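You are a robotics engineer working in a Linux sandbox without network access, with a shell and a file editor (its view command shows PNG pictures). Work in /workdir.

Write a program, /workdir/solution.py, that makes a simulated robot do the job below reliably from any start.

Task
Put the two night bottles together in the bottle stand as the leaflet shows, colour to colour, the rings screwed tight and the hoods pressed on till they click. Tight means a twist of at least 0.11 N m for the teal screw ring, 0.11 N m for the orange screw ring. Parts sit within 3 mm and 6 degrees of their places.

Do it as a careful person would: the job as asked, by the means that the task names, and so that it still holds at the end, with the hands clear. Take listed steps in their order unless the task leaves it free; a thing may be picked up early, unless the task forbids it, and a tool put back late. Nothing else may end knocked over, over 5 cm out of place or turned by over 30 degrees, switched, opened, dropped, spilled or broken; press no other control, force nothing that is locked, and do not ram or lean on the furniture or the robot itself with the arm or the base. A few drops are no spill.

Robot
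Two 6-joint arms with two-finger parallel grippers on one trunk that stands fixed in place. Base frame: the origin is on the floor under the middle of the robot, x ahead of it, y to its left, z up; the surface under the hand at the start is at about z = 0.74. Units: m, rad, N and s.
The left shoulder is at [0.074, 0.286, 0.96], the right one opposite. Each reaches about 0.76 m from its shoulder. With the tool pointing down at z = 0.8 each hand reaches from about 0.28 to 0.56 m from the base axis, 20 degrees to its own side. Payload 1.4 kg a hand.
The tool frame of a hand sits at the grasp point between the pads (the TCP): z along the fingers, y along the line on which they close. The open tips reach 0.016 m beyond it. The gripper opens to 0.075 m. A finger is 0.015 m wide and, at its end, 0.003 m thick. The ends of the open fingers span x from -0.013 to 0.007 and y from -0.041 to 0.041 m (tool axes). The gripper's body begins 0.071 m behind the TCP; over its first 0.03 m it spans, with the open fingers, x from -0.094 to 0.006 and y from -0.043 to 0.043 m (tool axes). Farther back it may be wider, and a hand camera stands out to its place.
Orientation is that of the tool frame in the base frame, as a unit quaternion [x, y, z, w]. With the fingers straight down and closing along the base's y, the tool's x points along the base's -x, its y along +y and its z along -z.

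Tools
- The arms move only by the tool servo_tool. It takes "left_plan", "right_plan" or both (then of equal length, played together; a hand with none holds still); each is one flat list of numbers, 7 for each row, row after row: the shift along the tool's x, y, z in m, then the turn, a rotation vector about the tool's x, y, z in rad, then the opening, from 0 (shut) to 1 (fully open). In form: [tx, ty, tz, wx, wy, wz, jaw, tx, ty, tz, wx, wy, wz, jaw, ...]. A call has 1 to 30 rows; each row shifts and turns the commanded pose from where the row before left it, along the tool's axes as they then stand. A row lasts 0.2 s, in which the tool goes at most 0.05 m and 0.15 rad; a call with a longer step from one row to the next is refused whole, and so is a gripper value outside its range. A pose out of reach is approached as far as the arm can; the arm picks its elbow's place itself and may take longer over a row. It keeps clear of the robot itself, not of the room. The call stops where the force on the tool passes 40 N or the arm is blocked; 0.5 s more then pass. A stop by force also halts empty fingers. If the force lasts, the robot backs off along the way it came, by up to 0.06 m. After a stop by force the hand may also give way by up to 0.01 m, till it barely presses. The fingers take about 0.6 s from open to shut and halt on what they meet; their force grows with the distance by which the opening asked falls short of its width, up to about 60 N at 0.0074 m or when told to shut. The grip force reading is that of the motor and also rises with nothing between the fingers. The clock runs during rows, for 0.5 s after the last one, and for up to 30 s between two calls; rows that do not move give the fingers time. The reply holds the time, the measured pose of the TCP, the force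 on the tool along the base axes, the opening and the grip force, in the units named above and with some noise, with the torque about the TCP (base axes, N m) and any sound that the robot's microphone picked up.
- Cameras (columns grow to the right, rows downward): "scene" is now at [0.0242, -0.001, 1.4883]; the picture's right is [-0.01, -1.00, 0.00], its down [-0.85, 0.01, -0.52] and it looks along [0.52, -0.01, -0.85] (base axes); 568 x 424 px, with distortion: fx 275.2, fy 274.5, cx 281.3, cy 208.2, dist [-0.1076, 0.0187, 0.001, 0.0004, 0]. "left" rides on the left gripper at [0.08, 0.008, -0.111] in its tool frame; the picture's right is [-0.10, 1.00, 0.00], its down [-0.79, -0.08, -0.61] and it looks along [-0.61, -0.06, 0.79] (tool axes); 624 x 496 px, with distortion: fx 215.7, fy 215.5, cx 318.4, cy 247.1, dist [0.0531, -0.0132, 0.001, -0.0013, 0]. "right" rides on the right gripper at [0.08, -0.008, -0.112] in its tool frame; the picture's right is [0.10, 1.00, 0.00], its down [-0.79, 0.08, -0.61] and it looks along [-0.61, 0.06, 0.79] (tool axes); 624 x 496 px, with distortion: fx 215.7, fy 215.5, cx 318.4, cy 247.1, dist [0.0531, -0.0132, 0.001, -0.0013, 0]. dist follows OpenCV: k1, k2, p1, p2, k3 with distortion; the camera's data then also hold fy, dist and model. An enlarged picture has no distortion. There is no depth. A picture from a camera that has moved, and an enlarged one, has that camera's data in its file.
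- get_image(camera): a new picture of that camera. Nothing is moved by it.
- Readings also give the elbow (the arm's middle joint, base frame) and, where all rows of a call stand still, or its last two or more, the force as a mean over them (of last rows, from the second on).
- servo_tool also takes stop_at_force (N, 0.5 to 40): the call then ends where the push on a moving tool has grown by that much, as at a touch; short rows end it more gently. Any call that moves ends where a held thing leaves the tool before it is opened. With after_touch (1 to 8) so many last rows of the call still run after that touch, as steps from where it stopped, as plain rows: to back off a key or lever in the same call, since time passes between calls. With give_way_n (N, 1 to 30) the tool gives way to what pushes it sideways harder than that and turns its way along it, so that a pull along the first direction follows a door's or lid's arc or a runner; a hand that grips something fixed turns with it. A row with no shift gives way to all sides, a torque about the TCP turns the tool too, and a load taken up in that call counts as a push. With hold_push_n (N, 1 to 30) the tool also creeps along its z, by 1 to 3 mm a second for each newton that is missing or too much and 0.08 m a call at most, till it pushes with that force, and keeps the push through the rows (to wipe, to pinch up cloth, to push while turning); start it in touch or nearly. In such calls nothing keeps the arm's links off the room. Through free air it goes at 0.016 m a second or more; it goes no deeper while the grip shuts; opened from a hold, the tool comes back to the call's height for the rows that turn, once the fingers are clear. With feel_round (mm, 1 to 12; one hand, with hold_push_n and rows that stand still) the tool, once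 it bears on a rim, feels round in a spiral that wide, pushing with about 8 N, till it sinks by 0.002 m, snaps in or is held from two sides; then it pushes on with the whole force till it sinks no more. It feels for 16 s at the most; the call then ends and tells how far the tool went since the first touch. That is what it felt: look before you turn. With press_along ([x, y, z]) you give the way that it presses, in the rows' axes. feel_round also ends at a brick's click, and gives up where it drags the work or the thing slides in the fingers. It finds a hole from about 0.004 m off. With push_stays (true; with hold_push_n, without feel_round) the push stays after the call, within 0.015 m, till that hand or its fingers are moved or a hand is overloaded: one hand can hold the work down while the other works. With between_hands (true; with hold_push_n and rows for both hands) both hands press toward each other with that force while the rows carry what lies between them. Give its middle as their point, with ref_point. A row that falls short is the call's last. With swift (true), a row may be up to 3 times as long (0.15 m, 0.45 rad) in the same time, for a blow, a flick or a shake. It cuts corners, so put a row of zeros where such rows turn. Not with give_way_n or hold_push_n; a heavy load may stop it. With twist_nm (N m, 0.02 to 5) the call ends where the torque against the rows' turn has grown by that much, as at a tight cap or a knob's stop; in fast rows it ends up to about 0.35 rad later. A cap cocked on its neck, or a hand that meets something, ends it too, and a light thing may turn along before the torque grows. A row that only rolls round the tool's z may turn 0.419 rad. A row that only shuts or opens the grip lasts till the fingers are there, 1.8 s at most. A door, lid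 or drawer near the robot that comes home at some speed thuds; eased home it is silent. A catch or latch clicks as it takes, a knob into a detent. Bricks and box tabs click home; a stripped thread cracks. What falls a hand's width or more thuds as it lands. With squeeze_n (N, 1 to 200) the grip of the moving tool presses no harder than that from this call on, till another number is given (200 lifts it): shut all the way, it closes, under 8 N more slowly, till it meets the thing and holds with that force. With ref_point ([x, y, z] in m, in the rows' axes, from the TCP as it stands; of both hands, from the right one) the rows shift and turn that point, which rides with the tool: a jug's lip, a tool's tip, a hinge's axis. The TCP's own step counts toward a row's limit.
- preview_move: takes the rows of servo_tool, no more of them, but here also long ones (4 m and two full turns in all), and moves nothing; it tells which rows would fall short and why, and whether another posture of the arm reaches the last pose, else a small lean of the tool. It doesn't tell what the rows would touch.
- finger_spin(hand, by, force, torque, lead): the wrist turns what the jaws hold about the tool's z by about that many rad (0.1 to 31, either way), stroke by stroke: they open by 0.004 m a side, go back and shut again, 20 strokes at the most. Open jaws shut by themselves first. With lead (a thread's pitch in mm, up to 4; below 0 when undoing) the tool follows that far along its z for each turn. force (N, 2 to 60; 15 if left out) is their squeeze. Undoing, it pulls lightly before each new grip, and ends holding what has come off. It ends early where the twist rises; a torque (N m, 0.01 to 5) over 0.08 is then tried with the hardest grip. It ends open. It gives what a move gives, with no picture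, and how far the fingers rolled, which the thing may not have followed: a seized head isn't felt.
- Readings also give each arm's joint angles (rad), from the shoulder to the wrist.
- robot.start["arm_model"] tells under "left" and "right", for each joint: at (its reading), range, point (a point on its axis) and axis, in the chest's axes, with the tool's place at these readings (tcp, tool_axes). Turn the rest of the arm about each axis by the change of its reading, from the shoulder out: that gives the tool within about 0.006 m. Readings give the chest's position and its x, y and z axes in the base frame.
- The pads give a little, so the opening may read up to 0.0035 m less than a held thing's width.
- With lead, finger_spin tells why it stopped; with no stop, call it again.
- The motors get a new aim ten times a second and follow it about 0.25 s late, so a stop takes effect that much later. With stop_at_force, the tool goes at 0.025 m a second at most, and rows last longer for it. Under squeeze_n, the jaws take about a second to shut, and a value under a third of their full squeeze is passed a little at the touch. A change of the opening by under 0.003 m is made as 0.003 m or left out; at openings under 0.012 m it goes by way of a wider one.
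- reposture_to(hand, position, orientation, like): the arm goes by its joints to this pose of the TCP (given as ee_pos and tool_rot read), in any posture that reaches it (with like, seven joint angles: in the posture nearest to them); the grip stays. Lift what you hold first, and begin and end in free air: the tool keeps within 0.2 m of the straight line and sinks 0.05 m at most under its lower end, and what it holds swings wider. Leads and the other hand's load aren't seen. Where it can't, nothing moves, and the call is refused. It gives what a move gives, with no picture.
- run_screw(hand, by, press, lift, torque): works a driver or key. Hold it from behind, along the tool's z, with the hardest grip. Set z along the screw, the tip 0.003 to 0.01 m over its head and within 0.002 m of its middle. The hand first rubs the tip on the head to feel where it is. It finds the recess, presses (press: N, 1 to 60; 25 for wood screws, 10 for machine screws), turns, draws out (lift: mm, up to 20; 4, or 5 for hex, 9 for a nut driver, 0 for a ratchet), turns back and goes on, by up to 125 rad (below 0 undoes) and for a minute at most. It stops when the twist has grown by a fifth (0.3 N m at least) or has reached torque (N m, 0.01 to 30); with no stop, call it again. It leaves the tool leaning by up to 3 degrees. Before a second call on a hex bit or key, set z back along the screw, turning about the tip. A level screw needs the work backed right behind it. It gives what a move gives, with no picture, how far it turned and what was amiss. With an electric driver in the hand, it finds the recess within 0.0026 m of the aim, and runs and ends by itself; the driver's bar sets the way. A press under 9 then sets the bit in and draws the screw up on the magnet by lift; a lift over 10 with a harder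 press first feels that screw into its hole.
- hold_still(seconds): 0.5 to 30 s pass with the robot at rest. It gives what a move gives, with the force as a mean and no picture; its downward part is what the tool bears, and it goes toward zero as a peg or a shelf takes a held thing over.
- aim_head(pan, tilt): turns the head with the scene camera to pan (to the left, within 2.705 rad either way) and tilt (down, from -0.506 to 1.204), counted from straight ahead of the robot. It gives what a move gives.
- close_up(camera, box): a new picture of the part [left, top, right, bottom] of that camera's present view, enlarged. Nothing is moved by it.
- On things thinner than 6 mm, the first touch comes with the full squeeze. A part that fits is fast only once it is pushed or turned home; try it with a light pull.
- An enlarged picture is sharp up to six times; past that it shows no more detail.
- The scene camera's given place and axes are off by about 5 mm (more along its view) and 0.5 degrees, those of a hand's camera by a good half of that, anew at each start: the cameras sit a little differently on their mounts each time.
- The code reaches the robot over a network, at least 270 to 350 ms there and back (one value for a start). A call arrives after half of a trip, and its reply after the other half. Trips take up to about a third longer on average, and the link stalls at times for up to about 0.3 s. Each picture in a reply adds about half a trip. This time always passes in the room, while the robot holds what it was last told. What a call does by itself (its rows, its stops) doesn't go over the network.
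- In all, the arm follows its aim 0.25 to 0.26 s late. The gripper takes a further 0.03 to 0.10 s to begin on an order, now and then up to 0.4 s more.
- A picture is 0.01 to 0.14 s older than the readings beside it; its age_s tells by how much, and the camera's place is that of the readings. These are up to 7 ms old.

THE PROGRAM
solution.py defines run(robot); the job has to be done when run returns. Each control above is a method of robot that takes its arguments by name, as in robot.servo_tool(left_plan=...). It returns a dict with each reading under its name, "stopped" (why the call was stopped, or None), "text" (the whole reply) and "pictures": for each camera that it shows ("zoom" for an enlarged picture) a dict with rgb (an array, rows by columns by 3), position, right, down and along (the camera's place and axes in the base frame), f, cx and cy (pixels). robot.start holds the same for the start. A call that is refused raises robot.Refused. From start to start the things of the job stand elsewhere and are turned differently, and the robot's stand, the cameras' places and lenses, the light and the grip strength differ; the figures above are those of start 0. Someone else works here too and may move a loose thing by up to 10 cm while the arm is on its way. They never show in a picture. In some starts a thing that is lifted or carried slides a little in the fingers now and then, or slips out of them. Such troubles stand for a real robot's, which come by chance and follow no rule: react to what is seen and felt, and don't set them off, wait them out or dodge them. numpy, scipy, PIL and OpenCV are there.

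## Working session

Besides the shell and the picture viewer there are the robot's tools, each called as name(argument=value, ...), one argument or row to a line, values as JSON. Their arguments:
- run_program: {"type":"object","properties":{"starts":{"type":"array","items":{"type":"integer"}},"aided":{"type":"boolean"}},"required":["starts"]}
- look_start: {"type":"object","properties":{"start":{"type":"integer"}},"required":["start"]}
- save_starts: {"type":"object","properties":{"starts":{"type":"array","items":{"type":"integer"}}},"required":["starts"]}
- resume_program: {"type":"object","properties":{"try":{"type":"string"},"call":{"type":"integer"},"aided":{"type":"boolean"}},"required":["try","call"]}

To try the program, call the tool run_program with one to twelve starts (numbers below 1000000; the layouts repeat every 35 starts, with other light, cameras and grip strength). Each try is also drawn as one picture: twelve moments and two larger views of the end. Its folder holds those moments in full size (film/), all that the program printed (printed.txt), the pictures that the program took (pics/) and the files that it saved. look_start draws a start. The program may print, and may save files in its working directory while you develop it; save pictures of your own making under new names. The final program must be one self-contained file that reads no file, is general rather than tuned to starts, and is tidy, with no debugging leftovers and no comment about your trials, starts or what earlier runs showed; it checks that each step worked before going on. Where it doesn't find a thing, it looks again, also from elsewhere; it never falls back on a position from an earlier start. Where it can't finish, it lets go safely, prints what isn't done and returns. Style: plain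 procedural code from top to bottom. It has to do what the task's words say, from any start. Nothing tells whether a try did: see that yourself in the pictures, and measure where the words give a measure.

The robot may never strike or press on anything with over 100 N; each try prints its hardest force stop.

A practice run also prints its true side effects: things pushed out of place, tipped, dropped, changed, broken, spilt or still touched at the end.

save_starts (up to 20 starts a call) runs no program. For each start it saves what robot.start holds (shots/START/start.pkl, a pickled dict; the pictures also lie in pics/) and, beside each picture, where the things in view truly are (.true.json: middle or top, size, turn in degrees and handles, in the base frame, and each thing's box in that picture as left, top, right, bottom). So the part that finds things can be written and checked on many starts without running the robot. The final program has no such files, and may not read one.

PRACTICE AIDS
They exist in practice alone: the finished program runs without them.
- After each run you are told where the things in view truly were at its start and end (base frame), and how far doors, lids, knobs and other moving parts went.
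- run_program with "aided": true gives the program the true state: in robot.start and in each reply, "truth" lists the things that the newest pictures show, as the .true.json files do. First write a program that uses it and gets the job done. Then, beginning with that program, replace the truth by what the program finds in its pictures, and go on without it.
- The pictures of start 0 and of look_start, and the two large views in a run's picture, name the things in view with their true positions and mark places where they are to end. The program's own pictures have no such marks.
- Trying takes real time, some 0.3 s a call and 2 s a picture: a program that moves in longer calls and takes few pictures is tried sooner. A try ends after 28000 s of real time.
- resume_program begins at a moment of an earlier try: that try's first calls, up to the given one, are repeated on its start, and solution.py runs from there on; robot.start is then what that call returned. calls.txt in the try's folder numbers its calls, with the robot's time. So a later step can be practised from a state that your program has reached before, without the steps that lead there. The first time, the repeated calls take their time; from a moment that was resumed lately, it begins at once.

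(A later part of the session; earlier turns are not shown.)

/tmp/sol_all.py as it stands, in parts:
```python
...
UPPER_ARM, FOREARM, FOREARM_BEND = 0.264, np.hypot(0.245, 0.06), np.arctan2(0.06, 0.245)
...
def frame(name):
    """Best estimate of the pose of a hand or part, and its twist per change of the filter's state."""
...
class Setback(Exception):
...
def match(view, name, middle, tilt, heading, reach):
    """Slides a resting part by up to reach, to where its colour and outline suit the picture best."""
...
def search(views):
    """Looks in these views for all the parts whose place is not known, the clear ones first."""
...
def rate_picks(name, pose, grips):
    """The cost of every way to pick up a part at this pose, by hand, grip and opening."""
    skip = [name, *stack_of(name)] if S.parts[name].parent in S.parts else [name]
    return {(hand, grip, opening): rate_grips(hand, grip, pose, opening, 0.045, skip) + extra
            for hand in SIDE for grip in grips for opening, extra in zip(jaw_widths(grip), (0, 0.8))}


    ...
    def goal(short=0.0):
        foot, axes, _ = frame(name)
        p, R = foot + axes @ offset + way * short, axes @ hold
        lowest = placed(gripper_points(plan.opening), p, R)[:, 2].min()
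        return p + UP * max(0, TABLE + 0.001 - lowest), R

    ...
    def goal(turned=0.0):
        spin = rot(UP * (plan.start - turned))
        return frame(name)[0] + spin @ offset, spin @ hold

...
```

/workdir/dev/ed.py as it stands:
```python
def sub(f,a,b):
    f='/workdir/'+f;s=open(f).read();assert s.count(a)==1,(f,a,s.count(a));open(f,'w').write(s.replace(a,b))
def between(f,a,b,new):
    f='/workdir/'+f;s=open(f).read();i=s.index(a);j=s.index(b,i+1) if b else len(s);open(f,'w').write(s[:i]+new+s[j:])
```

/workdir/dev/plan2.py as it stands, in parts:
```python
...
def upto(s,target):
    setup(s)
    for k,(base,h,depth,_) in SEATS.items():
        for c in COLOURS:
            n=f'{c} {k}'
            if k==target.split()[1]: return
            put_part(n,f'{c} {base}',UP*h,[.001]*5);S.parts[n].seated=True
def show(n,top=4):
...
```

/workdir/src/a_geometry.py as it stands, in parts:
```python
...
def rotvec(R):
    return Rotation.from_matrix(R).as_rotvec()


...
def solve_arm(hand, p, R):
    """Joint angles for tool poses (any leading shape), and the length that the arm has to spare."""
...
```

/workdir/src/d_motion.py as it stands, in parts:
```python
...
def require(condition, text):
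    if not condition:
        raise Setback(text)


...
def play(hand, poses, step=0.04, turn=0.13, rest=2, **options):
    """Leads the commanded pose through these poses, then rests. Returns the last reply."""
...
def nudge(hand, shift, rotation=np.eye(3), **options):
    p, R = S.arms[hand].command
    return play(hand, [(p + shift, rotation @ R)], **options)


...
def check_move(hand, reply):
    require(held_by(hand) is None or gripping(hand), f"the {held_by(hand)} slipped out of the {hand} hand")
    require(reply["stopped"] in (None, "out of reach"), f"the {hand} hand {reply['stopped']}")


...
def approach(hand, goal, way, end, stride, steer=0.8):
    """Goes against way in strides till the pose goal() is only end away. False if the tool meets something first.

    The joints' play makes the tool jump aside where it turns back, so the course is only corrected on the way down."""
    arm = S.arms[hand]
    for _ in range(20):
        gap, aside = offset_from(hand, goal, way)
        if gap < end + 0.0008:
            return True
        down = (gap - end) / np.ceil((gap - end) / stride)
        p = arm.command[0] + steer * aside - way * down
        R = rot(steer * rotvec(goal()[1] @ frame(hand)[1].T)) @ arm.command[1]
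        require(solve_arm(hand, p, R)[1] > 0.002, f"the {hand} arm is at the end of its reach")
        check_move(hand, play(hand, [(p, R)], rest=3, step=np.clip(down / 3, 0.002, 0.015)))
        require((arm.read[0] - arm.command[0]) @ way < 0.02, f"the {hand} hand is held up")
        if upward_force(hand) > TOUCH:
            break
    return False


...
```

```bash
cd /workdir/dev; cat > spare1.py <<'E'
import sys,re;sys.path.insert(0,'/workdir/dev')
from load import *
for d in sorted(glob.glob(f'/workdir/runs/{sys.argv[1]}_start*')):
    if not os.path.exists(d+'/texts.txt'): continue
    o=[]
    for t in open(d+'/texts.txt').read().split('\n\n'):
        m=re.match(r"#(\d+) (\w+) (.*)",t)
        if m and m[2]=='servo_tool':
            h='right' if 'right_plan' in m[3] else 'left'
            q=eval(re.search(h+r'_joint angles: (.*)',t)[1]);b=q[3]-FOREARM_BEND
            sp=UPPER_ARM+FOREARM-np.sqrt(UPPER_ARM**2+FOREARM**2+2*UPPER_ARM*FOREARM*np.cos(b))
            if sp<0.009: o.append((int(m[1]),round(sp*1000,1)))
    if o: print(d[-12:],len(o),min(o,key=lambda x:x[1]),o[0][0],o[-1][0])
E
python3 spare1.py '0[23][0-9]'; grep -n "pick teal ring" -A14 ../runs/027_start12/log.txt | cut -c1-180; python3 - <<'E'
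import sys;sys.path.insert(0,'/workdir/dev')
from plan2 import *
upto(12,'teal ring');show('teal ring',8)
E
```

```text
s/022_start1 1 (200, np.float64(7.1)) 200 200
s/024_start1 12 (243, np.float64(0.5)) 242 253
s/024_start3 5 (137, np.float64(0.2)) 137 146
s/024_start4 1 (278, np.float64(5.1)) 278 278
/027_start12 47 (294, np.float64(3.6)) 76 480
/027_start16 22 (492, np.float64(0.0)) 480 503
/027_start17 4 (517, np.float64(4.9)) 517 703
/027_start19 15 (73, np.float64(0.0)) 71 88
/027_start22 1 (338, np.float64(5.7)) 338 338
/027_start26 15 (697, np.float64(3.5)) 270 697
s/027_start3 10 (27, np.float64(1.8)) 12 27
/027_start34 11 (610, np.float64(4.6)) 78 610
s/027_start5 2 (77, np.float64(5.9)) 77 132
s/027_start7 33 (199, np.float64(0.0)) 195 713
s/027_start9 4 (71, np.float64(8.0)) 71 286
/030_start14 3 (420, np.float64(0.0)) 420 424
/030_start27 3 (221, np.float64(5.4)) 221 230
/032_start14 3 (427, np.float64(0.1)) 427 430
/032_start31 1 (41, np.float64(5.7)) 41 41
208:#290 pick teal ring left ring lean 50 az 0 cost 2.7 open 72.3
209-#291  travel right [250.0, -500.0, 1000.0] miss [-4.9, -1.8, 2.2] F [-2.4, 2.0, -1.6] T [0.02, -0.04, 0.05] o 0.075/0.1
210-#292  travel left [745.5, 292.2, 855.9] miss [1.0, 0.5, 0.9] F [-9.0, -0.0, 0.7] T [-0.01, 0.05, 0.06] o 0.0722/0.2
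211-#293  check left trin:0.80/2 missing []
212-#299   appr 0 True miss [-1.6, -0.2, -0.7] rot 0.4 F [0.9, -0.0, 0.8] T [-0.01, -0.09, 0.0] o 0.0722/0.1
213-#300  look True teal ring trin:0.79/0 x  [0.1, 0.1] true [756, 288, 748] t0 est-true [-0.9, 7.1, 0.4]
214-#302   appr 22.0 True miss [3.3, -0.5, 1.0] rot 1.2 F [-9.1, -0.2, 2.0] T [0.02, 0.02, 0.05] o 0.0722/0.1
215-#303  look True teal ring trin:0.81/0 x  [0.1, 0.1] true [756, 288, 748] t0 est-true [-0.6, 7.6, 0.4]
216-#307   appr 8.0 True miss [3.3, -0.5, 6.7] rot 0.8 F [5.6, -0.2, -0.8] T [0.02, 0.06, -0.01] o 0.0722/0.1
217-#309   appr 0 True miss [4.6, -1.0, 5.6] rot 0.9 F [10.9, -0.6, -2.3] T [0.01, 0.04, 0.04] o 0.0722/0.1
218-#310   rise F [2.2, -0.2, -1.9] T [0.0, -0.06, -0.03] o 0.0722/0.1
219-#313   appr 0 True miss [4.1, -0.3, 3.7] rot 1.0 F [7.9, 0.2, -1.9] T [0.03, 0.09, -0.01] o 0.0722/0.0
220-#314   rise F [1.4, 0.0, -2.3] T [0.03, -0.08, 0.01] o 0.0722/0.1
221-#317   appr 0 True miss [4.4, -0.7, -0.0] rot 0.9 F [11.1, -0.3, -3.0] T [0.06, 0.07, 0.02] o 0.0722/0.1
222-#318   rise F [1.4, 0.1, -2.3] T [0.05, -0.06, 0.01] o 0.0722/0.0
--
321:#455 pick teal ring left ring lean 50 az 0 cost 2.8 open 72.3
322-#456  travel right [250.0, -500.0, 1000.0] miss [1.8, -0.5, -0.9] F [2.5, -2.5, 1.8] T [0.02, -0.05, 0.04] o 0.075/0.1
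323-#458  travel left [744.8, 292.9, 838.2] miss [0.7, -0.1, 0.5] F [-9.4, 0.5, 0.9] T [-0.02, 0.08, -0.05] o 0.072/0.1
324-#459  check left trin:0.83/0 missing []
325-#463   appr 0 True miss [2.5, -1.5, 7.7] rot 0.4 F [10.7, -0.4, -2.0] T [0.01, 0.09, 0.0] o 0.072/0.0
326-#464  look True teal ring trin:0.91/0 x  [0.3, 0.1] true [756, 288, 748] t0 est-true [-1.9, 6.9, -0.0]
327-#467   appr 22.0 True miss [-1.8, -0.3, 1.4] rot 0.5 F [3.9, -0.2, -0.5] T [-0.03, -0.02, 0.0] o 0.072/0.1
328-#468  look True teal ring trin:0.79/0 x  [0.4, 0.1] true [756, 288, 748] t0 est-true [-1.8, 7.3, -0.2]
329-#471   appr 8.0 True miss [1.1, -0.4, 0.5] rot 0.6 F [-10.7, 0.2, 2.0] T [0.01, 0.01, 0.02] o 0.072/0.1
330-#472   appr 0 True miss [5.2, -0.5, 5.1] rot 1.3 F [5.0, -0.3, -2.0] T [-0.04, 0.09, -0.02] o 0.072/0.0
331-#473   rise F [7.8, -0.3, -2.8] T [0.05, 0.0, -0.01] o 0.072/0.0
332-#478   appr 0 True miss [1.2, -0.4, 1.3] rot 0.4 F [2.7, 0.1, 1.0] T [0.04, 0.07, 0.02] o 0.072/0.1
333-#479   jaws 0 F [-0.1, 0.1, 0.3] T [-0.01, -0.02, 0.02] o 0.0545/15.1
334-#480   rise F [5.7, -0.4, -2.8] T [-0.01, -0.08, 0.01] o 0.0545/14.9
335-#480 seat teal ring cost 1.2
teal ring at [0.751 0.286 0.74 ] axis [-0. -0.  1.] leaflet [ 0.7316 -0.0257  0.74  ]
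   near: []
    ring left lean 50 az 0 slant 50 m 0.03 table 4.7 [ 97. -26. -98.] obst 23.0 [-94.  30. -66.]
    ring left lean 58 az 330 slant 58 m 0.05 table -17.9 [ 111.  -26. -116.] obst 23.0 [-94.  30. -66.]
    ring left lean 58 az 340 slant 58 m 0.10 table -17.9 [ 111.  -26. -116.] obst 23.0 [-94.  30. -66.]
    ring left lean 58 az 350 slant 58 m 0.14 table -17.9 [ 111.  -26. -116.] obst 23.0 [-94.  30. -66.]
    ring left lean 58 az 0 slant 58 m 0.15 table -17.9 [ 111.  -26. -116.] obst 23.0 [-94.  30. -66.]
    ring left lean 58 az 20 slant 58 m 0.09 table -17.9 [ 111.  -26. -116.] obst 23.0 [-94.  30. -66.]
    ring left lean 58 az 10 slant 58 m 0.13 table -17.9 [ 111.  -26. -116.] obst 23.0 [-94.  30. -66.]
    ring left lean 68 az 320 slant 68 m 0.05 table -46.6 [ 111.  -26. -116.] obst 23.0 [-94.  30. -66.]
```

```bash
cd /workdir/dev; cat > /tmp/e3.py <<'E'
import sys;sys.path.insert(0,'/workdir/dev')
from ed import *
sub('src/d_motion.py','''        p = arm.command[0] + steer * aside - way * down
        R = rot(steer * rotvec(goal()[1] @ frame(hand)[1].T)) @ arm.command[1]
        require(solve_arm(hand, p, R)[1] > 0.002, f"the {hand} arm is at the end of its reach")
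        check_move(hand, play(hand, [(p, R)], rest=3, step=np.clip(down / 3, 0.002, 0.015)))
''','''        shift, turn = steer * aside - way * down, rot(steer * rotvec(goal()[1] @ frame(hand)[1].T))
        require(solve_arm(hand, arm.read[0] + shift, turn @ arm.read[1])[1] > 0.001, f"the {hand} arm is too short")
        check_move(hand, nudge(hand, shift, turn, rest=3, step=np.clip(down / 3, 0.002, 0.015)))
''')
E
python3 /tmp/e3.py; python3 - <<'E'
import sys;sys.path.insert(0,'/workdir/dev')
from plan2 import *
for s,n in ((12,'teal ring'),(14,'orange ring'),(4,'teal teat'),(34,'orange hood')):
    upto(s,n);k=n.split()[1]
    GRIPS[k]=(*GRIPS[k][:3],np.radians(np.arange(40,60)))
    c=np.min(list(rate_picks(n,frame(n)[:2],[k]).values()),0).min(1);print(s,n,frame(n)[0],dict(zip(range(40,60),np.round(c,1).tolist())))
E
sed -n 222,232p ../runs/027_start12/log.txt | cut -c1-200
```

```text
12 teal ring [0.7507 0.2858 0.74  ] {40: inf, 41: inf, 42: inf, 43: inf, 44: inf, 45: inf, 46: inf, 47: inf, 48: inf, 49: inf, 50: 7.9, 51: 3.6, 52: 4.4, 53: 9.7, 54: inf, 55: inf, 56: inf, 57: inf, 58: inf, 59: inf}
14 orange ring [ 0.7111 -0.335   0.7401] {40: 7.9, 41: 3.0, 42: 2.1, 43: 1.7, 44: 1.6, 45: 1.5, 46: 1.4, 47: 1.4, 48: 1.4, 49: 1.4, 50: 1.4, 51: 1.5, 52: 3.1, 53: 8.7, 54: inf, 55: inf, 56: inf, 57: inf, 58: inf, 59: inf}
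4 teal teat [0.652 0.013 0.74 ] {40: inf, 41: inf, 42: 4.3, 43: 2.9, 44: 2.8, 45: 2.9, 46: 3.0, 47: 2.4, 48: 2.0, 49: 1.8, 50: 1.9, 51: 3.7, 52: 8.8, 53: inf, 54: inf, 55: inf, 56: inf, 57: inf, 58: inf, 59: inf}
34 orange hood [ 0.7115 -0.1637  0.74  ] {40: inf, 41: inf, 42: inf, 43: inf, 44: 8.1, 45: 4.6, 46: 3.6, 47: 3.0, 48: 2.4, 49: 2.1, 50: 2.0, 51: 1.9, 52: 1.8, 53: 1.7, 54: 3.0, 55: 8.3, 56: inf, 57: inf, 58: inf, 59: inf}
#318   rise F [1.4, 0.1, -2.3] T [0.05, -0.06, 0.01] o 0.0722/0.0
#322   appr 0 True miss [4.4, -0.3, 2.8] rot 0.8 F [9.7, -0.2, -2.6] T [0.03, -0.01, 0.0] o 0.0722/0.0
#322 PRINT the left hand does not get to its place
#324 CHECKPOINT next teal ring t 645.6 cpu 45
#325  travel left [250.0, 500.0, 1000.0] miss [-1.7, -0.5, 1.0] F [2.6, 1.4, 1.1] T [0.1, -0.02, 0.03] o 0.0722/0.1
#329  check scene ttea:0.84/0 ttub:0.94/1 otea:0.73/2 tbot:0.86/0 otub:0.65/0 tsoc:0.68/0 obot:0.85/0 thoo:0.68/1 osoc:0.73/0 tsle:0.85/1 osle:0.85/2 trin:0.68/2 missing []
#329  check scene ttea:0.74/0 ttub:0.91/0 otea:0.64/0 tbot:0.86/0 otub:0.76/1 tsoc:0.71/0 ohoo:0.80/1 obot:0.87/0 thoo:0.66/1 osoc:0.72/0 tsle:0.77/2 osle:0.86/3 orin:0.79/0 trin:0.65/0 missing []
#329  check scene ttea:0.87/0 ttub:0.95/0 otea:0.64/0 tbot:0.85/0 tsoc:0.68/0 ohoo:0.81/1 obot:0.92/0 osoc:0.73/0 tsle:0.76/2 osle:0.64/0 orin:0.73/0 missing []
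#329  search scene missing []
#329 pick orange ring right ring lean 36 az 0 cost 1.4 open 72.3
#330  travel right [663.7, -290.0, 874.8] miss [0.6, -1.4, 0.2] F [-8.8, 0.0, -0.6] T [0.01, 0.03, 0.07] o 0.072/0.1
```

```bash
cd /workdir; ls; wc -l src/*.py; grep -n "FROM_ABOVE" src/*.py; ls runs | tail -15
```

```text
dev
pics
runs
shots
solution.py
src
src_v1
src_v2
src_v3
start0
v
  187 src/a_geometry.py
  237 src/b_vision.py
  218 src/c_filter.py
  191 src/d_motion.py
  223 src/e_search.py
  261 src/f_plan.py
  516 src/g_steps.py
 1833 total
src/a_geometry.py:49:FROM_ABOVE = np.radians([-30, -15, 0, 10, 20, 28, 36, 43, 50, 58, 68, 78, 90])
src/a_geometry.py:50:ALL_ROUND = np.r_[np.radians([-90, -75, -60, -45]), FROM_ABOVE]
src/a_geometry.py:52:GRIPS = {"bottle": (0.055, 0.055, 25, ALL_ROUND), "tube": (0.0728, 0.0224, 15, FROM_ABOVE),
src/a_geometry.py:53:         "teat": (0.005, 0.0316, 7, FROM_ABOVE), "ring": (0.0078, 0.0503, 15, FROM_ABOVE),
src/a_geometry.py:54:         "hood": (0.014, 0.056, 18, ALL_ROUND), "ring's flange": (-0.006, 0.056, 40, FROM_ABOVE),
030_start30
030_start8
031_start21
032_start10
032_start14
032_start21
032_start31
032_start32
032_start73
032_start77
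032_start8
032_start81
032_start86
032_start88
032_start97
```

```bash
cd /workdir; cat src/a_geometry.py src/b_vision.py
```

```text
"""Assemble two baby bottles in their stand: bottles, vent tubes, teats, screw rings, hoods.

Every part is a solid of revolution, found by fitting its outline in the pictures. One Kalman
filter holds the parts' poses together with the errors of the cameras and of the arms' readings.
"""
from contextlib import suppress
from functools import cache
from itertools import product
from types import SimpleNamespace

import cv2
import numpy as np
from scipy.spatial import ConvexHull
from scipy.spatial.transform import Rotation

# ---------------------------------------------------------------- dimensions

TABLE = 0.74
TABLE_AREA = (0.18, 0.85), (-0.62, 0.62)
LEAFLET = (0.15, 0.42, 0.26)        # how far it leans back, its width, its height
UP = np.array([0.0, 0.0, 1.0])
SIDE = {"left": 1, "right": -1}
OTHER = {"left": "right", "right": "left"}
COLOURS = ("teal", "orange")

# Profiles of the parts: (radius, height) in mm, from the foot outwards and up.
PROFILES = {
    "socket": [(28, 12), (33.2, 12), (33.2, 36), (30.8, 36), (28, 33), (28, 12)],
    "bottle": [(0, 0), (25, 0), (27.5, 3), (27.5, 75), (20.5, 85), (20.5, 100), (0, 100)],
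    "tube": [(0, 0), (3.3, 0), (5.8, 5), (5.8, 60.5), (16, 60.5), (17.6, 66.5), (21, 66.5), (21, 68.5),
             (11.2, 68.5), (11.2, 77.5), (10, 79), (0, 79)],
    "teat": [(0, 0), (21, 0), (21, 2.5), (15.8, 2.5), (15.4, 16), (12, 21.5), (5, 27), (4.3, 30),
             (5.5, 34), (4.5, 37), (2.5, 38), (0, 38)],
    "ring": [(22.5, 0), (28.5, 0), (28.5, 3.7), (25.3, 3.7), (24.2, 17), (17, 17), (17, 14),
             (22.5, 14), (22.5, 0)],
    "hood": [(0, 0), (29, 0), (29, 7), (28.3, 7.5), (27.3, 30), (24.6, 40), (22, 47), (17.4, 52),
             (12, 54), (0, 54)],
    "sleeve": [(7, 8), (10.6, 8), (10.6, 74), (7, 74), (7, 8)],
}
# The plates under the two sockets and the two sleeves: length, width, thickness, corner radius.
PLATES = {"socket": (0.21, 0.104, 0.012, 0.02), "sleeve": (0.124, 0.06, 0.008, 0.016)}
# How far a part that is not upright can be tilted when it is at rest (degrees).
TILTS = {"bottle": (90, 180), "tube": (76, 67, 136, 180), "teat": (114, 180), "ring": (180,), "hood": (92, 180)}
CLEAR_ABOVE = {"bottle": 80}        # the glass neck's rim is too faint beside its thread to be of use
PRINTED_LINES = {"bottle": [(27.5, 19), (27.5, 57), (27.5, 70)]}

# The grips: the fingertips' height over the part's foot, its width there, the squeeze in N, and the
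# angles between the tool and the part's axis that the part's shape allows.
FROM_ABOVE = np.radians([-30, -15, 0, 10, 20, 28, 36, 43, 50, 58, 68, 78, 90])
ALL_ROUND = np.r_[np.radians([-90, -75, -60, -45]), FROM_ABOVE]
FROM_BELOW = np.radians([-150, -135, -120, -105, 55, 70, 85, 100, 115, 130, 145])
GRIPS = {"bottle": (0.055, 0.055, 25, ALL_ROUND), "tube": (0.0728, 0.0224, 15, FROM_ABOVE),
         "teat": (0.005, 0.0316, 7, FROM_ABOVE), "ring": (0.0078, 0.0503, 15, FROM_ABOVE),
         "hood": (0.014, 0.056, 18, ALL_ROUND), "ring's flange": (-0.006, 0.056, 40, FROM_ABOVE),
         "ring's rim": (0.003, 0.056, 20, np.radians([-150, -135, -130, 160, 180])),
         "tube's stem": (0.026, 0.0116, 15, np.r_[np.radians([-75, -60, -52, -45, -38]), FROM_BELOW]),
         "tube's neck": (0.04, 0.0116, 15, np.radians([-135, -120, -105, -90, -75, 115, 130, 145])),
         "tube's end": (0.008, 0.0116, 15, np.r_[np.radians([-90, -45, -38, -30, 30, 37, 45]), FROM_BELOW])}
# These are good for moving a part, not for fitting it.
SPARE_GRIPS = {"tube": ("tube's stem", "tube's neck", "tube's end"), "ring": ("ring's rim",)}
# Tilts (degrees) at which a part can be left on the table, each with the ways of letting it go for that:
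# at what tilt, and how high over the table.
RELEASES = {"bottle": {0: [(0, 0)], 90: [(90, 0)]}, "tube": {76: [(76, 0), (92, 0)]},
            "teat": {0: [(0, 0), (35, 0)], 114: [(114, 0)]}, "ring": {0: [(0, 0), (45, 0), (60, 0.052), (55, 0.07)]},
            "hood": {0: [(0, 0), (25, 0)], 92: [(92, 0), (110, 0)]}}
SOFT = ("bottle", "teat", "hood")
# Where a part goes, in the leaflet's order: onto what, its foot's height over that one's foot, how far
# it reaches over what is there, and how much of that way is a close fit.
SEATS = {"bottle": ("socket", 0.012, 0.024, 0.024), "tube": ("bottle", 0.0335, 0.0665, 0.007),
         "teat": ("bottle", 0.102, 0.011, 0.011), "ring": ("bottle", 0.0955, 0.045, 0.01),
         "hood": ("bottle", 0.095, 0.045, 0.014)}
SITS_RIGHT = [0.003, 0.0025, 0.08]  # how far a part may be off its seat: aside, upwards, and in tilt
THREAD_PITCH, TIGHT_HEIGHT = 0.004, 0.091
MOST_ATTEMPTS = 10                  # at any one part

# The arm: link lengths (m), joint ranges (rad), and the hand camera's place in the tool frame.
UPPER_ARM, FOREARM, FOREARM_BEND = 0.264, np.hypot(0.245, 0.06), np.arctan2(0.06, 0.245)
WRIST_LINK, WRIST_TO_TCP = 0.074, np.array([0.044, 0.0, 0.1663])
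JOINT_LOW = np.array([-2.58, -1.536, 0.035, -1.536, 0.035, -2.059])
JOINT_HIGH = np.array([1.3, 2.059, 3.054, 1.536, 3.107, 2.059])     # the first keeps the arm off the head's mast
JOINT_STIFFNESS = np.array([300, 460, 370, 16, 10, 10])     # N m per rad
OPEN = 0.075

# The gripper as convex pieces, each a list of slabs (z, x from, x to, y from, y to) in mm.
# A finger's y counts outwards from its pad.
FINGER_PIECES = [[(16, -5, 6.5, 0, 2.7), (-12, -30, 6.5, 0, 7.7)],
                 [(-12, -30, 6.5, 0, 7.7), (-36, -58, 7, 0, 18)],
                 [(-36, -58, 7, 0, 18), (-45, -94, 7, 0, 25), (-66, -94, 7, 0, 28)]]
BODY_PIECES = [[(-57, -94, 6, -44, 44), (-102, -94, 6, -44, 44)],
               [(-102, -74, -14, -30, 30), (-200, -74, -14, -30, 30)],
               [(-105, -15, 80, -12, 12), (-125, -15, 80, -12, 12)],
               [(-98, 92, 97, -26, 26), (-116, 68, 111, -26, 26), (-142, 68, 78, -26, 26)]]
# A finger's outline as the hand's camera sees it.
FINGER_OUTLINE = np.array([(-29.8, 0.8, -12.3), (-14.4, -0.1, 4.8), (-4.6, 0, 15.6), (5.5, 0, 15.5),
                           (6.1, 2.7, 16.1), (6.3, 7.6, -11.9), (6.6, 15.4, -31.4)]) / 1000

S = SimpleNamespace()      # everything that the program knows during one run


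# ---------------------------------------------------------------- rotations and kinematics

def unit(v):
    return v / (np.linalg.norm(v, axis=-1, keepdims=True) + 1e-12)


def rot(vector):
    return cv2.Rodrigues(np.asarray(vector, float))[0]


def rotvec(R):
    return Rotation.from_matrix(R).as_rotvec()


def turn_onto(a, b):
    """The smallest rotation that takes direction a to direction b."""
    axis = np.cross(a, b)
    return rot(unit(axis) * np.arctan2(np.linalg.norm(axis), a @ b))


def about(point, R=np.eye(3)):
    """Maps a shift and a turn about point, in the axes R, to a twist about the base origin."""
    M = np.kron(np.eye(2), R)
    M[:3, 3:] = np.cross(point, R.T).T
    return M


def tool_axes(azimuth, lean):
    """Tool orientation with level jaws, the fingers leaning from straight down towards azimuth."""
    azimuth, lean = np.broadcast_arrays(np.asarray(azimuth, float), np.asarray(lean, float))
    ca, sa, cl, sl = np.cos(azimuth), np.sin(azimuth), np.cos(lean), np.sin(lean)
    return np.stack([np.stack([-ca * cl, -sa * cl, -sl], -1), np.stack([-sa, ca, 0 * ca], -1),
                     np.stack([ca * sl, sa * sl, -cl], -1)], -1)


def shoulder(hand):
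    return np.array([0.06, 0.3 * SIDE[hand], 0.96])


def solve_arm(hand, p, R):
    """Joint angles for tool poses (any leading shape), and the length that the arm has to spare."""
    side, z = SIDE[hand], R[..., 2]
    wrist = p - R @ WRIST_TO_TCP - shoulder(hand)
    yaw = np.arctan2(wrist[..., 1], wrist[..., 0])
    out = np.stack([np.cos(yaw), np.sin(yaw), 0 * yaw], -1)
    pitch = np.arctan2((z * out).sum(-1), z[..., 2]) % (2 * np.pi)
    u = np.hypot(wrist[..., 0], wrist[..., 1]) - 0.02 - WRIST_LINK * np.sin(pitch)
    v = wrist[..., 2] - WRIST_LINK * np.cos(pitch)
    span = np.hypot(u, v)
    bend = np.arccos(np.clip((span ** 2 - UPPER_ARM ** 2 - FOREARM ** 2) / (2 * UPPER_ARM * FOREARM), -1, 1))
    lift = np.arctan2(u, v) - np.arctan2(FOREARM * np.sin(bend), UPPER_ARM + FOREARM * np.cos(bend))
    elbow = bend + FOREARM_BEND
    swing = np.pi / 2 + side * np.arcsin(np.clip((z * np.cross(UP, out)).sum(-1), -1, 1))
    zero = np.cos(pitch)[..., None] * out - np.sin(pitch)[..., None] * UP
    roll = -side * np.arctan2((R[..., 0] * np.cross(z, zero)).sum(-1), (R[..., 0] * zero).sum(-1))
    return np.stack([-side * yaw, lift, elbow, pitch - lift - elbow, swing, roll], -1), UPPER_ARM + FOREARM - span


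def arm_frames(hand, q):
    """A point on each joint's axis, the axes, and the tool pose for joint angles q."""
    side = SIDE[hand]
    out = np.array([np.cos(q[0]), -side * np.sin(q[0]), 0.0])
    across = np.cross(UP, out)
    pitch = q[1] + q[2] + q[3]
    upper, fore, link, zero = (np.sin(a) * out + np.cos(a) * UP
                               for a in (q[1], q[1] + q[2] - FOREARM_BEND, pitch, pitch + np.pi / 2))
    points = np.cumsum([shoulder(hand), 0.02 * out, UPPER_ARM * upper, FOREARM * fore,
                        WRIST_LINK * link, np.zeros(3)], axis=0)
    z = np.sin(q[4]) * link - side * np.cos(q[4]) * across
    x = np.cos(q[5]) * zero - side * np.sin(q[5]) * np.cross(z, zero)
    R = np.stack([x, np.cross(z, x), z], -1)
    axes = np.array([-side * UP, across, across, across, -side * zero, -side * z])
    return points, axes, points[5] + R @ WRIST_TO_TCP, R


def slab_corners(slabs):
    return np.array([(x, y, z) for z, x0, x1, y0, y1 in slabs for x in (x0, x1) for y in (y0, y1)]) / 1000


@cache
def gripper_faces(opening):
    """Face equations of the gripper's convex pieces in the tool frame."""
    pieces = [slab_corners(slabs) for slabs in BODY_PIECES]
    pieces += [(slab_corners(slabs) + [0, opening / 2, 0]) * [1, side, 1]
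               for slabs in FINGER_PIECES for side in (1, -1)]
    return [ConvexHull(piece).equations for piece in pieces]


# ---------------------------------------------------------------- pictures

def make_view(camera, picture):
    """A picture with its camera model, as read, and its colour gradients."""
    u, _, vt = np.linalg.svd(np.stack([picture["right"], picture["down"], picture["along"]], -1))
    rgb = cv2.GaussianBlur(picture["rgb"].astype(np.float32), (0, 0), 0.8)
    red, green, blue = np.moveaxis(rgb / np.float32(0.8 * np.median(rgb[::4, ::4]) + 40), -1, 0)
    opponent = np.dstack([(red + green + blue) * 0.23, (red - green) * 1.3, (red + green) / 2 - blue])
    return SimpleNamespace(
        camera=camera, read=(np.array(picture["position"], float), u @ vt), rgb=rgb,
        f=np.array([picture["f"], picture.get("fy", picture["f"])]), c=np.array([picture["cx"], picture["cy"]]),
        dist=np.array(picture.get("dist", np.zeros(5))), size=np.array(rgb.shape[1::-1]),
        gx=cv2.Sobel(opponent, cv2.CV_32F, 1, 0, scale=0.125), gy=cv2.Sobel(opponent, cv2.CV_32F, 0, 1, scale=0.125))


def project(view, X):
    Y = (X - view.p) @ view.R
    depth = np.maximum(Y[..., 2], 1e-3)
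    x, y = Y[..., 0] / depth, Y[..., 1] / depth
    k1, k2, p1, p2, k3 = view.dist
    r2 = np.minimum(x * x + y * y, 4.0)
    k = 1 + r2 * (k1 + r2 * (k2 + r2 * k3))
    return np.stack([x * k + 2 * p1 * x * y + p2 * (r2 + 2 * x * x),
                     y * k + p1 * (r2 + 2 * y * y) + 2 * p2 * x * y], -1) * view.f + view.c


def in_picture(view, X, border=4):
    uv = project(view, X)
    return (unit(X - view.p) @ view.R[:, 2] > 0.5) & np.all((uv > border) & (uv < view.size - 1 - border), -1)


def sample(image, uv):
    """Image values at pixels uv, an array of shape (rows, columns, 2)."""
    uv = uv.astype(np.float32)
    return cv2.remap(image, uv[..., 0], uv[..., 1], cv2.INTER_LINEAR)


def edge_strength(view, uv, normal):
    gradient = sample(view.gx, uv) * normal[..., :1] + sample(view.gy, uv) * normal[..., 1:]
    return np.sqrt(np.einsum("...i,...i", gradient, gradient))


def nearest_edges(view, uv, normal, reach):
    """For each outline point: how far along its normal the likeliest edge lies, and how clear it is."""
    steps = np.arange(-np.ceil(2.5 * reach + 1), np.ceil(2.5 * reach + 1) + 0.1, 0.5)
    g = edge_strength(view, uv[:, None] + normal[:, None] * steps[:, None], normal[:, None])
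    peak = (g[:, 1:-1] >= g[:, :-2]) & (g[:, 1:-1] > g[:, 2:])
    score = peak * np.minimum(g[:, 1:-1], 0.06) * np.exp(-0.5 * (steps[1:-1] / reach) ** 2)
    best = score.argmax(1) + 1
    mass = np.exp(-0.5 * (steps - steps[best][:, None]) ** 2) * g ** 2
    clear = np.clip((g[np.arange(len(g)), best] - 0.008) / 0.025, 0, 1) * (score.max(1) > 0)
    return (mass * steps).sum(1) / (mass.sum(1) + 1e-12), clear


# ---------------------------------------------------------------- outlines of the parts

def make_shape(kind):
    corners = np.array(PROFILES[kind], float) / 1000
    sides = np.diff(corners, axis=0)
    solid = np.zeros((440, 160), np.uint8)          # the cross-section, at 0.25 mm a cell
    cv2.fillPoly(solid, [np.round(corners * 64000).astype(np.int32)], 1, shift=4)
    skin = [(r * np.cos(a), r * np.sin(a), h) for corner, side in zip(corners, sides)
            for r, h in np.linspace(corner, corner + side, int(np.linalg.norm(side) / 0.002) + 1, endpoint=False)
            for a in np.linspace(0, 2 * np.pi, int(np.pi * r / 0.001) + 1, endpoint=False)]
    padded = np.pad(solid, ((160, 160), (0, 160)))
    outside, inside = (cv2.distanceTransform(cells, cv2.DIST_L2, 5)[::4, ::4] / 4000 for cells in (1 - padded, padded))
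    return SimpleNamespace(distance=outside - inside,
                           corners=corners, sides=sides, skin=np.array(skin), normals=unit(sides[:, ::-1] * [1, -1]),
                           solid=cv2.erode(solid, np.ones((3, 3), np.uint8)) > 0,
                           lines=np.array(PRINTED_LINES.get(kind, [])) / 1000, clear=CLEAR_ABOVE.get(kind, 999) / 1000,
                           radius=corners[:, 0].max(), height=corners[:, 1].max())


SHAPES = {kind: make_shape(kind) for kind in PROFILES}


def hidden_by(shape, points, eye):
    """Which points the shape hides from the eye; all in the shape's frame."""
    way = unit(eye - points)
    to_middle = UP * shape.height / 2 - points
    along = (to_middle * way).sum(-1)
    bound = np.hypot(shape.radius, shape.height / 2)
    near = (np.linalg.norm(np.cross(to_middle, way), axis=-1) < bound) & (along > -bound)
    steps = np.maximum(along[near, None] - bound, 0) + np.arange(0.0012, 2 * bound, 0.0012)
    Y = (points[near, None] + way[near, None] * steps[..., None]) * 4000
    r, h = (np.hypot(Y[..., 0], Y[..., 1]) + 0.8).astype(int), np.round(Y[..., 2]).astype(int)
    hidden = np.zeros(len(points), bool)
    hidden[near] = (shape.solid[np.clip(h, 0, 439), np.minimum(r, 159)] & (h >= 0)).any(1)
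    return hidden


def outline(shape, eye, step):
    """Points and tangents of the silhouette and the creases that the eye sees, in the shape's frame."""
    distance, bearing = np.hypot(eye[0], eye[1]) + 1e-9, np.arctan2(eye[1], eye[0])
    rows = []                                       # radius, height, angle, tangent (out, round, up)
    for i, ((r, h), side, normal) in enumerate(zip(shape.corners, shape.sides, shape.normals)):
        length = np.linalg.norm(side)
        if abs(normal[0]) > 1e-3 and length > 0.0012:
            cosine = (r - normal[1] * (eye[2] - h) / normal[0]) / distance
            count = max(1, int(length / step))
            if abs(cosine) < 1:
                rows += [(r + side[0] * t, h + side[1] * t, sign * np.arccos(cosine), side[0], 0, side[1])
                         for t in (np.arange(count) + 0.5) / count for sign in (1, -1)]
        if r > 0 and h < shape.clear:
            before = shape.normals[i - 1]
            angles = np.linspace(0, 2 * np.pi, max(8, int(2 * np.pi * r / step)), endpoint=False)
            a, b = (n[0] * (distance * np.cos(angles) - r) + n[1] * (eye[2] - h) > 0 for n in (before, normal))
            convex = before[0] * normal[1] > before[1] * normal[0]
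            shown = ((a != b) & convex) | (a & b & (before @ normal < 0.75))
            rows += [(r, h, angle, 0, 1, 0) for angle in angles[shown]]
    rows += [(r, h, angle, 0, 1, 0) for r, h in shape.lines for angle in np.arange(-1.2, 1.2, step / r)]
    rows = np.array(rows)
    out = np.stack([np.cos(rows[:, 2] + bearing), np.sin(rows[:, 2] + bearing), np.zeros(len(rows))], -1)
    points = rows[:, :1] * out + rows[:, 1:2] * UP
    tangents = unit(rows[:, 3:4] * out + rows[:, 4:5] * np.cross(UP, out) + rows[:, 5:] * UP)
    seen = ~hidden_by(shape, points, eye)
    return points[seen], tangents[seen]


def hidden_by_gripper(p, R, opening, points, eye, own_camera):
    """Which points a gripper at pose p, R hides from the eye."""
    start, end, margin = (points - p) @ R, (eye - p) @ R, 0.0015 if own_camera else 0.006
    hidden = np.zeros(len(points), bool)
    faces = gripper_faces(round(opening, 3))
    for piece in faces[:2] + faces[4:] if own_camera else faces:
        a, b = (at @ piece[:, :3].T + piece[:, 3] - margin for at in (start, end))
        t = a / (a - b + 1e-12)
        hidden |= np.where(a > b, t, 0).max(1) < np.minimum(np.where(a < b, t, 1).min(1), 1)
    return hidden


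def hidden_by_arm(hand, points, eye, own_camera):
    """Which points a hand, or its arm, hides from the eye."""
    hidden = hidden_by_gripper(*frame(hand)[:2], S.reply[hand + "_opening"], points, eye, own_camera)
    if not own_camera:
        way = unit(eye - points)
        for ball in arm_balls(hand, S.arms[hand].joints):
            hidden |= (np.linalg.norm(np.cross(ball - points, way), axis=1) < 0.055) & \
                      (np.linalg.norm(ball - eye) < np.linalg.norm(points - eye, axis=1))
    return hidden


def arm_balls(hand, q):
    """Centres of balls of about 5 cm radius that cover the arm from the shoulder to the wrist."""
    points, axes, _, _ = arm_frames(hand, q)
    return np.vstack([np.linspace(points[1], points[2], 6), np.linspace(points[2], points[3], 6)[1:],
                      (points[3] + points[4]) / 2, points[4] + 0.04 * SIDE[hand] * axes[4]])


def squash(name):
    """How the jaws deform a soft part that they hold."""
    part = S.parts[name]
    if not (part.known and part.parent in SIDE and part.kind in SOFT):
        return np.eye(3)
    across = frame(part.parent)[1][:, 1]
    share = np.clip((S.reply[part.parent + "_opening"] + 0.0004) / GRIPS[part.kind][1], 0.6, 1)
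    return np.eye(3) - (1 - share) * np.outer(across, across)


def visible_outline(view, name, p, R):
    """The outline of a part at pose p, R, without what other things hide, and the share that is left."""
    shape = SHAPES[S.parts[name].kind]
    step = np.clip(4 * np.linalg.norm(p - view.p) / view.f[0], 0.0015, 0.004)
    M = squash(name) @ R
    points, tangents = outline(shape, np.linalg.solve(M, view.p - p), step)
    points, tangents = p + points @ M.T, tangents @ M.T
    seen = in_picture(view, points)
    for other, part in S.parts.items():
        if other != name and located(other) and seen.any():
            po, Ro, _ = frame(other)
            seen[seen] = ~hidden_by(SHAPES[part.kind], (points[seen] - po) @ Ro, (view.p - po) @ Ro)
    for hand in SIDE:
        if seen.any():
            seen[seen] = ~hidden_by_arm(hand, points[seen], view.p, hand == view.camera)
    return points[seen], tangents[seen], seen.mean()


def outline_in_picture(view, points, tangents):
    """Pixels, edge normals, and each pixel's movement per twist of the points about the base origin."""
    uv = project(view, points)
    slope = np.stack([project(view, points + 1e-5 * axis) - uv for axis in np.eye(3)], -1) / 1e-5
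    along = unit(np.einsum("nij,nj->ni", slope, tangents))
    return uv, along[:, ::-1] * [1, -1], np.concatenate([slope, np.cross(points[:, None], slope)], -1)


def best_shift(view, uv, normal, spread):
    """The shift of an outline, of covariance spread in pixels, that lays it best on the picture's edges."""
    reach = np.minimum(3.5 * np.sqrt(np.diag(spread)) + 1.5, 90)
    step = 1.5 if reach.max() < 45 else 2.2
    grid = np.stack(np.meshgrid(*(np.arange(-(r // step), r // step + 1) * step for r in reach)), -1).reshape(-1, 2)
    cost = np.einsum("ni,ij,nj->n", grid, np.linalg.inv(spread + np.eye(2)), grid)
    grid, cost = grid[cost < 13], cost[cost < 13]
    every = max(1, len(uv) // 90)
    strength = edge_strength(view, uv[None, ::every] + grid[:, None], normal[None, ::every])
    return grid[np.argmax(np.minimum(strength / 0.05, 1).mean(1) - 0.004 * cost)]


def moved(twist, points, pivot):
    """Points after a twist about the base origin, applied as a true rotation about the pivot."""
    return pivot + twist[:3] + np.cross(twist[3:], pivot) + (points - pivot) @ rot(twist[3:]).T


def fit_outline(view, trace, pivot, spread):
    """Fits the outline trace(twist) to the picture, for a twist of prior covariance spread.

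    Returns the twist, its information matrix and vector from the picture alone, and the share of
    the outline that lies on edges."""
    twist = np.zeros(6)
    points, tangents = trace(twist)
    if len(points) < 12:
        return None
    uv, normal, motion = outline_in_picture(view, points, tangents)
    middle = motion.mean(0)
    in_pixels = middle @ spread @ middle.T
    twist = spread @ middle.T @ np.linalg.solve(in_pixels + 0.25 * np.eye(2), best_shift(view, uv, normal, in_pixels))
    rest = spread - spread @ middle.T @ np.linalg.solve(in_pixels + np.eye(2), middle @ spread)
    wide = np.clip(np.sqrt(np.einsum("nij,jk,nik->n", motion, rest, motion).max()), 1.5, 6)
    prior = np.linalg.inv(spread)
    for number, reach in enumerate(np.geomspace(wide, 1.0, 6)):
        if number in (0, 3):
            base = twist
            traced, tangents = trace(base)
            if len(traced) < 12:
                return None
        points = moved(twist - base, traced, pivot)
        uv, normal, motion = outline_in_picture(view, points, tangents)
        J = np.einsum("ni,nij->nj", normal, motion)
        offset, clear = nearest_edges(view, uv, normal, reach)
        target = offset + J @ twist
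        for _ in range(4):
            weight = clear / (1 + ((target - J @ twist) / (0.7 * reach)) ** 2) ** 2 / max(1.0, reach / 1.5) ** 2
            H, b = J.T @ (J * weight[:, None]), J.T @ (weight * target)
            twist = np.linalg.solve(H + prior, b)
    return SimpleNamespace(twist=twist, H=H, b=b, count=len(points), uv=uv,
                           quality=np.mean(clear * (np.abs(target - J @ twist) < 1.0)))
```

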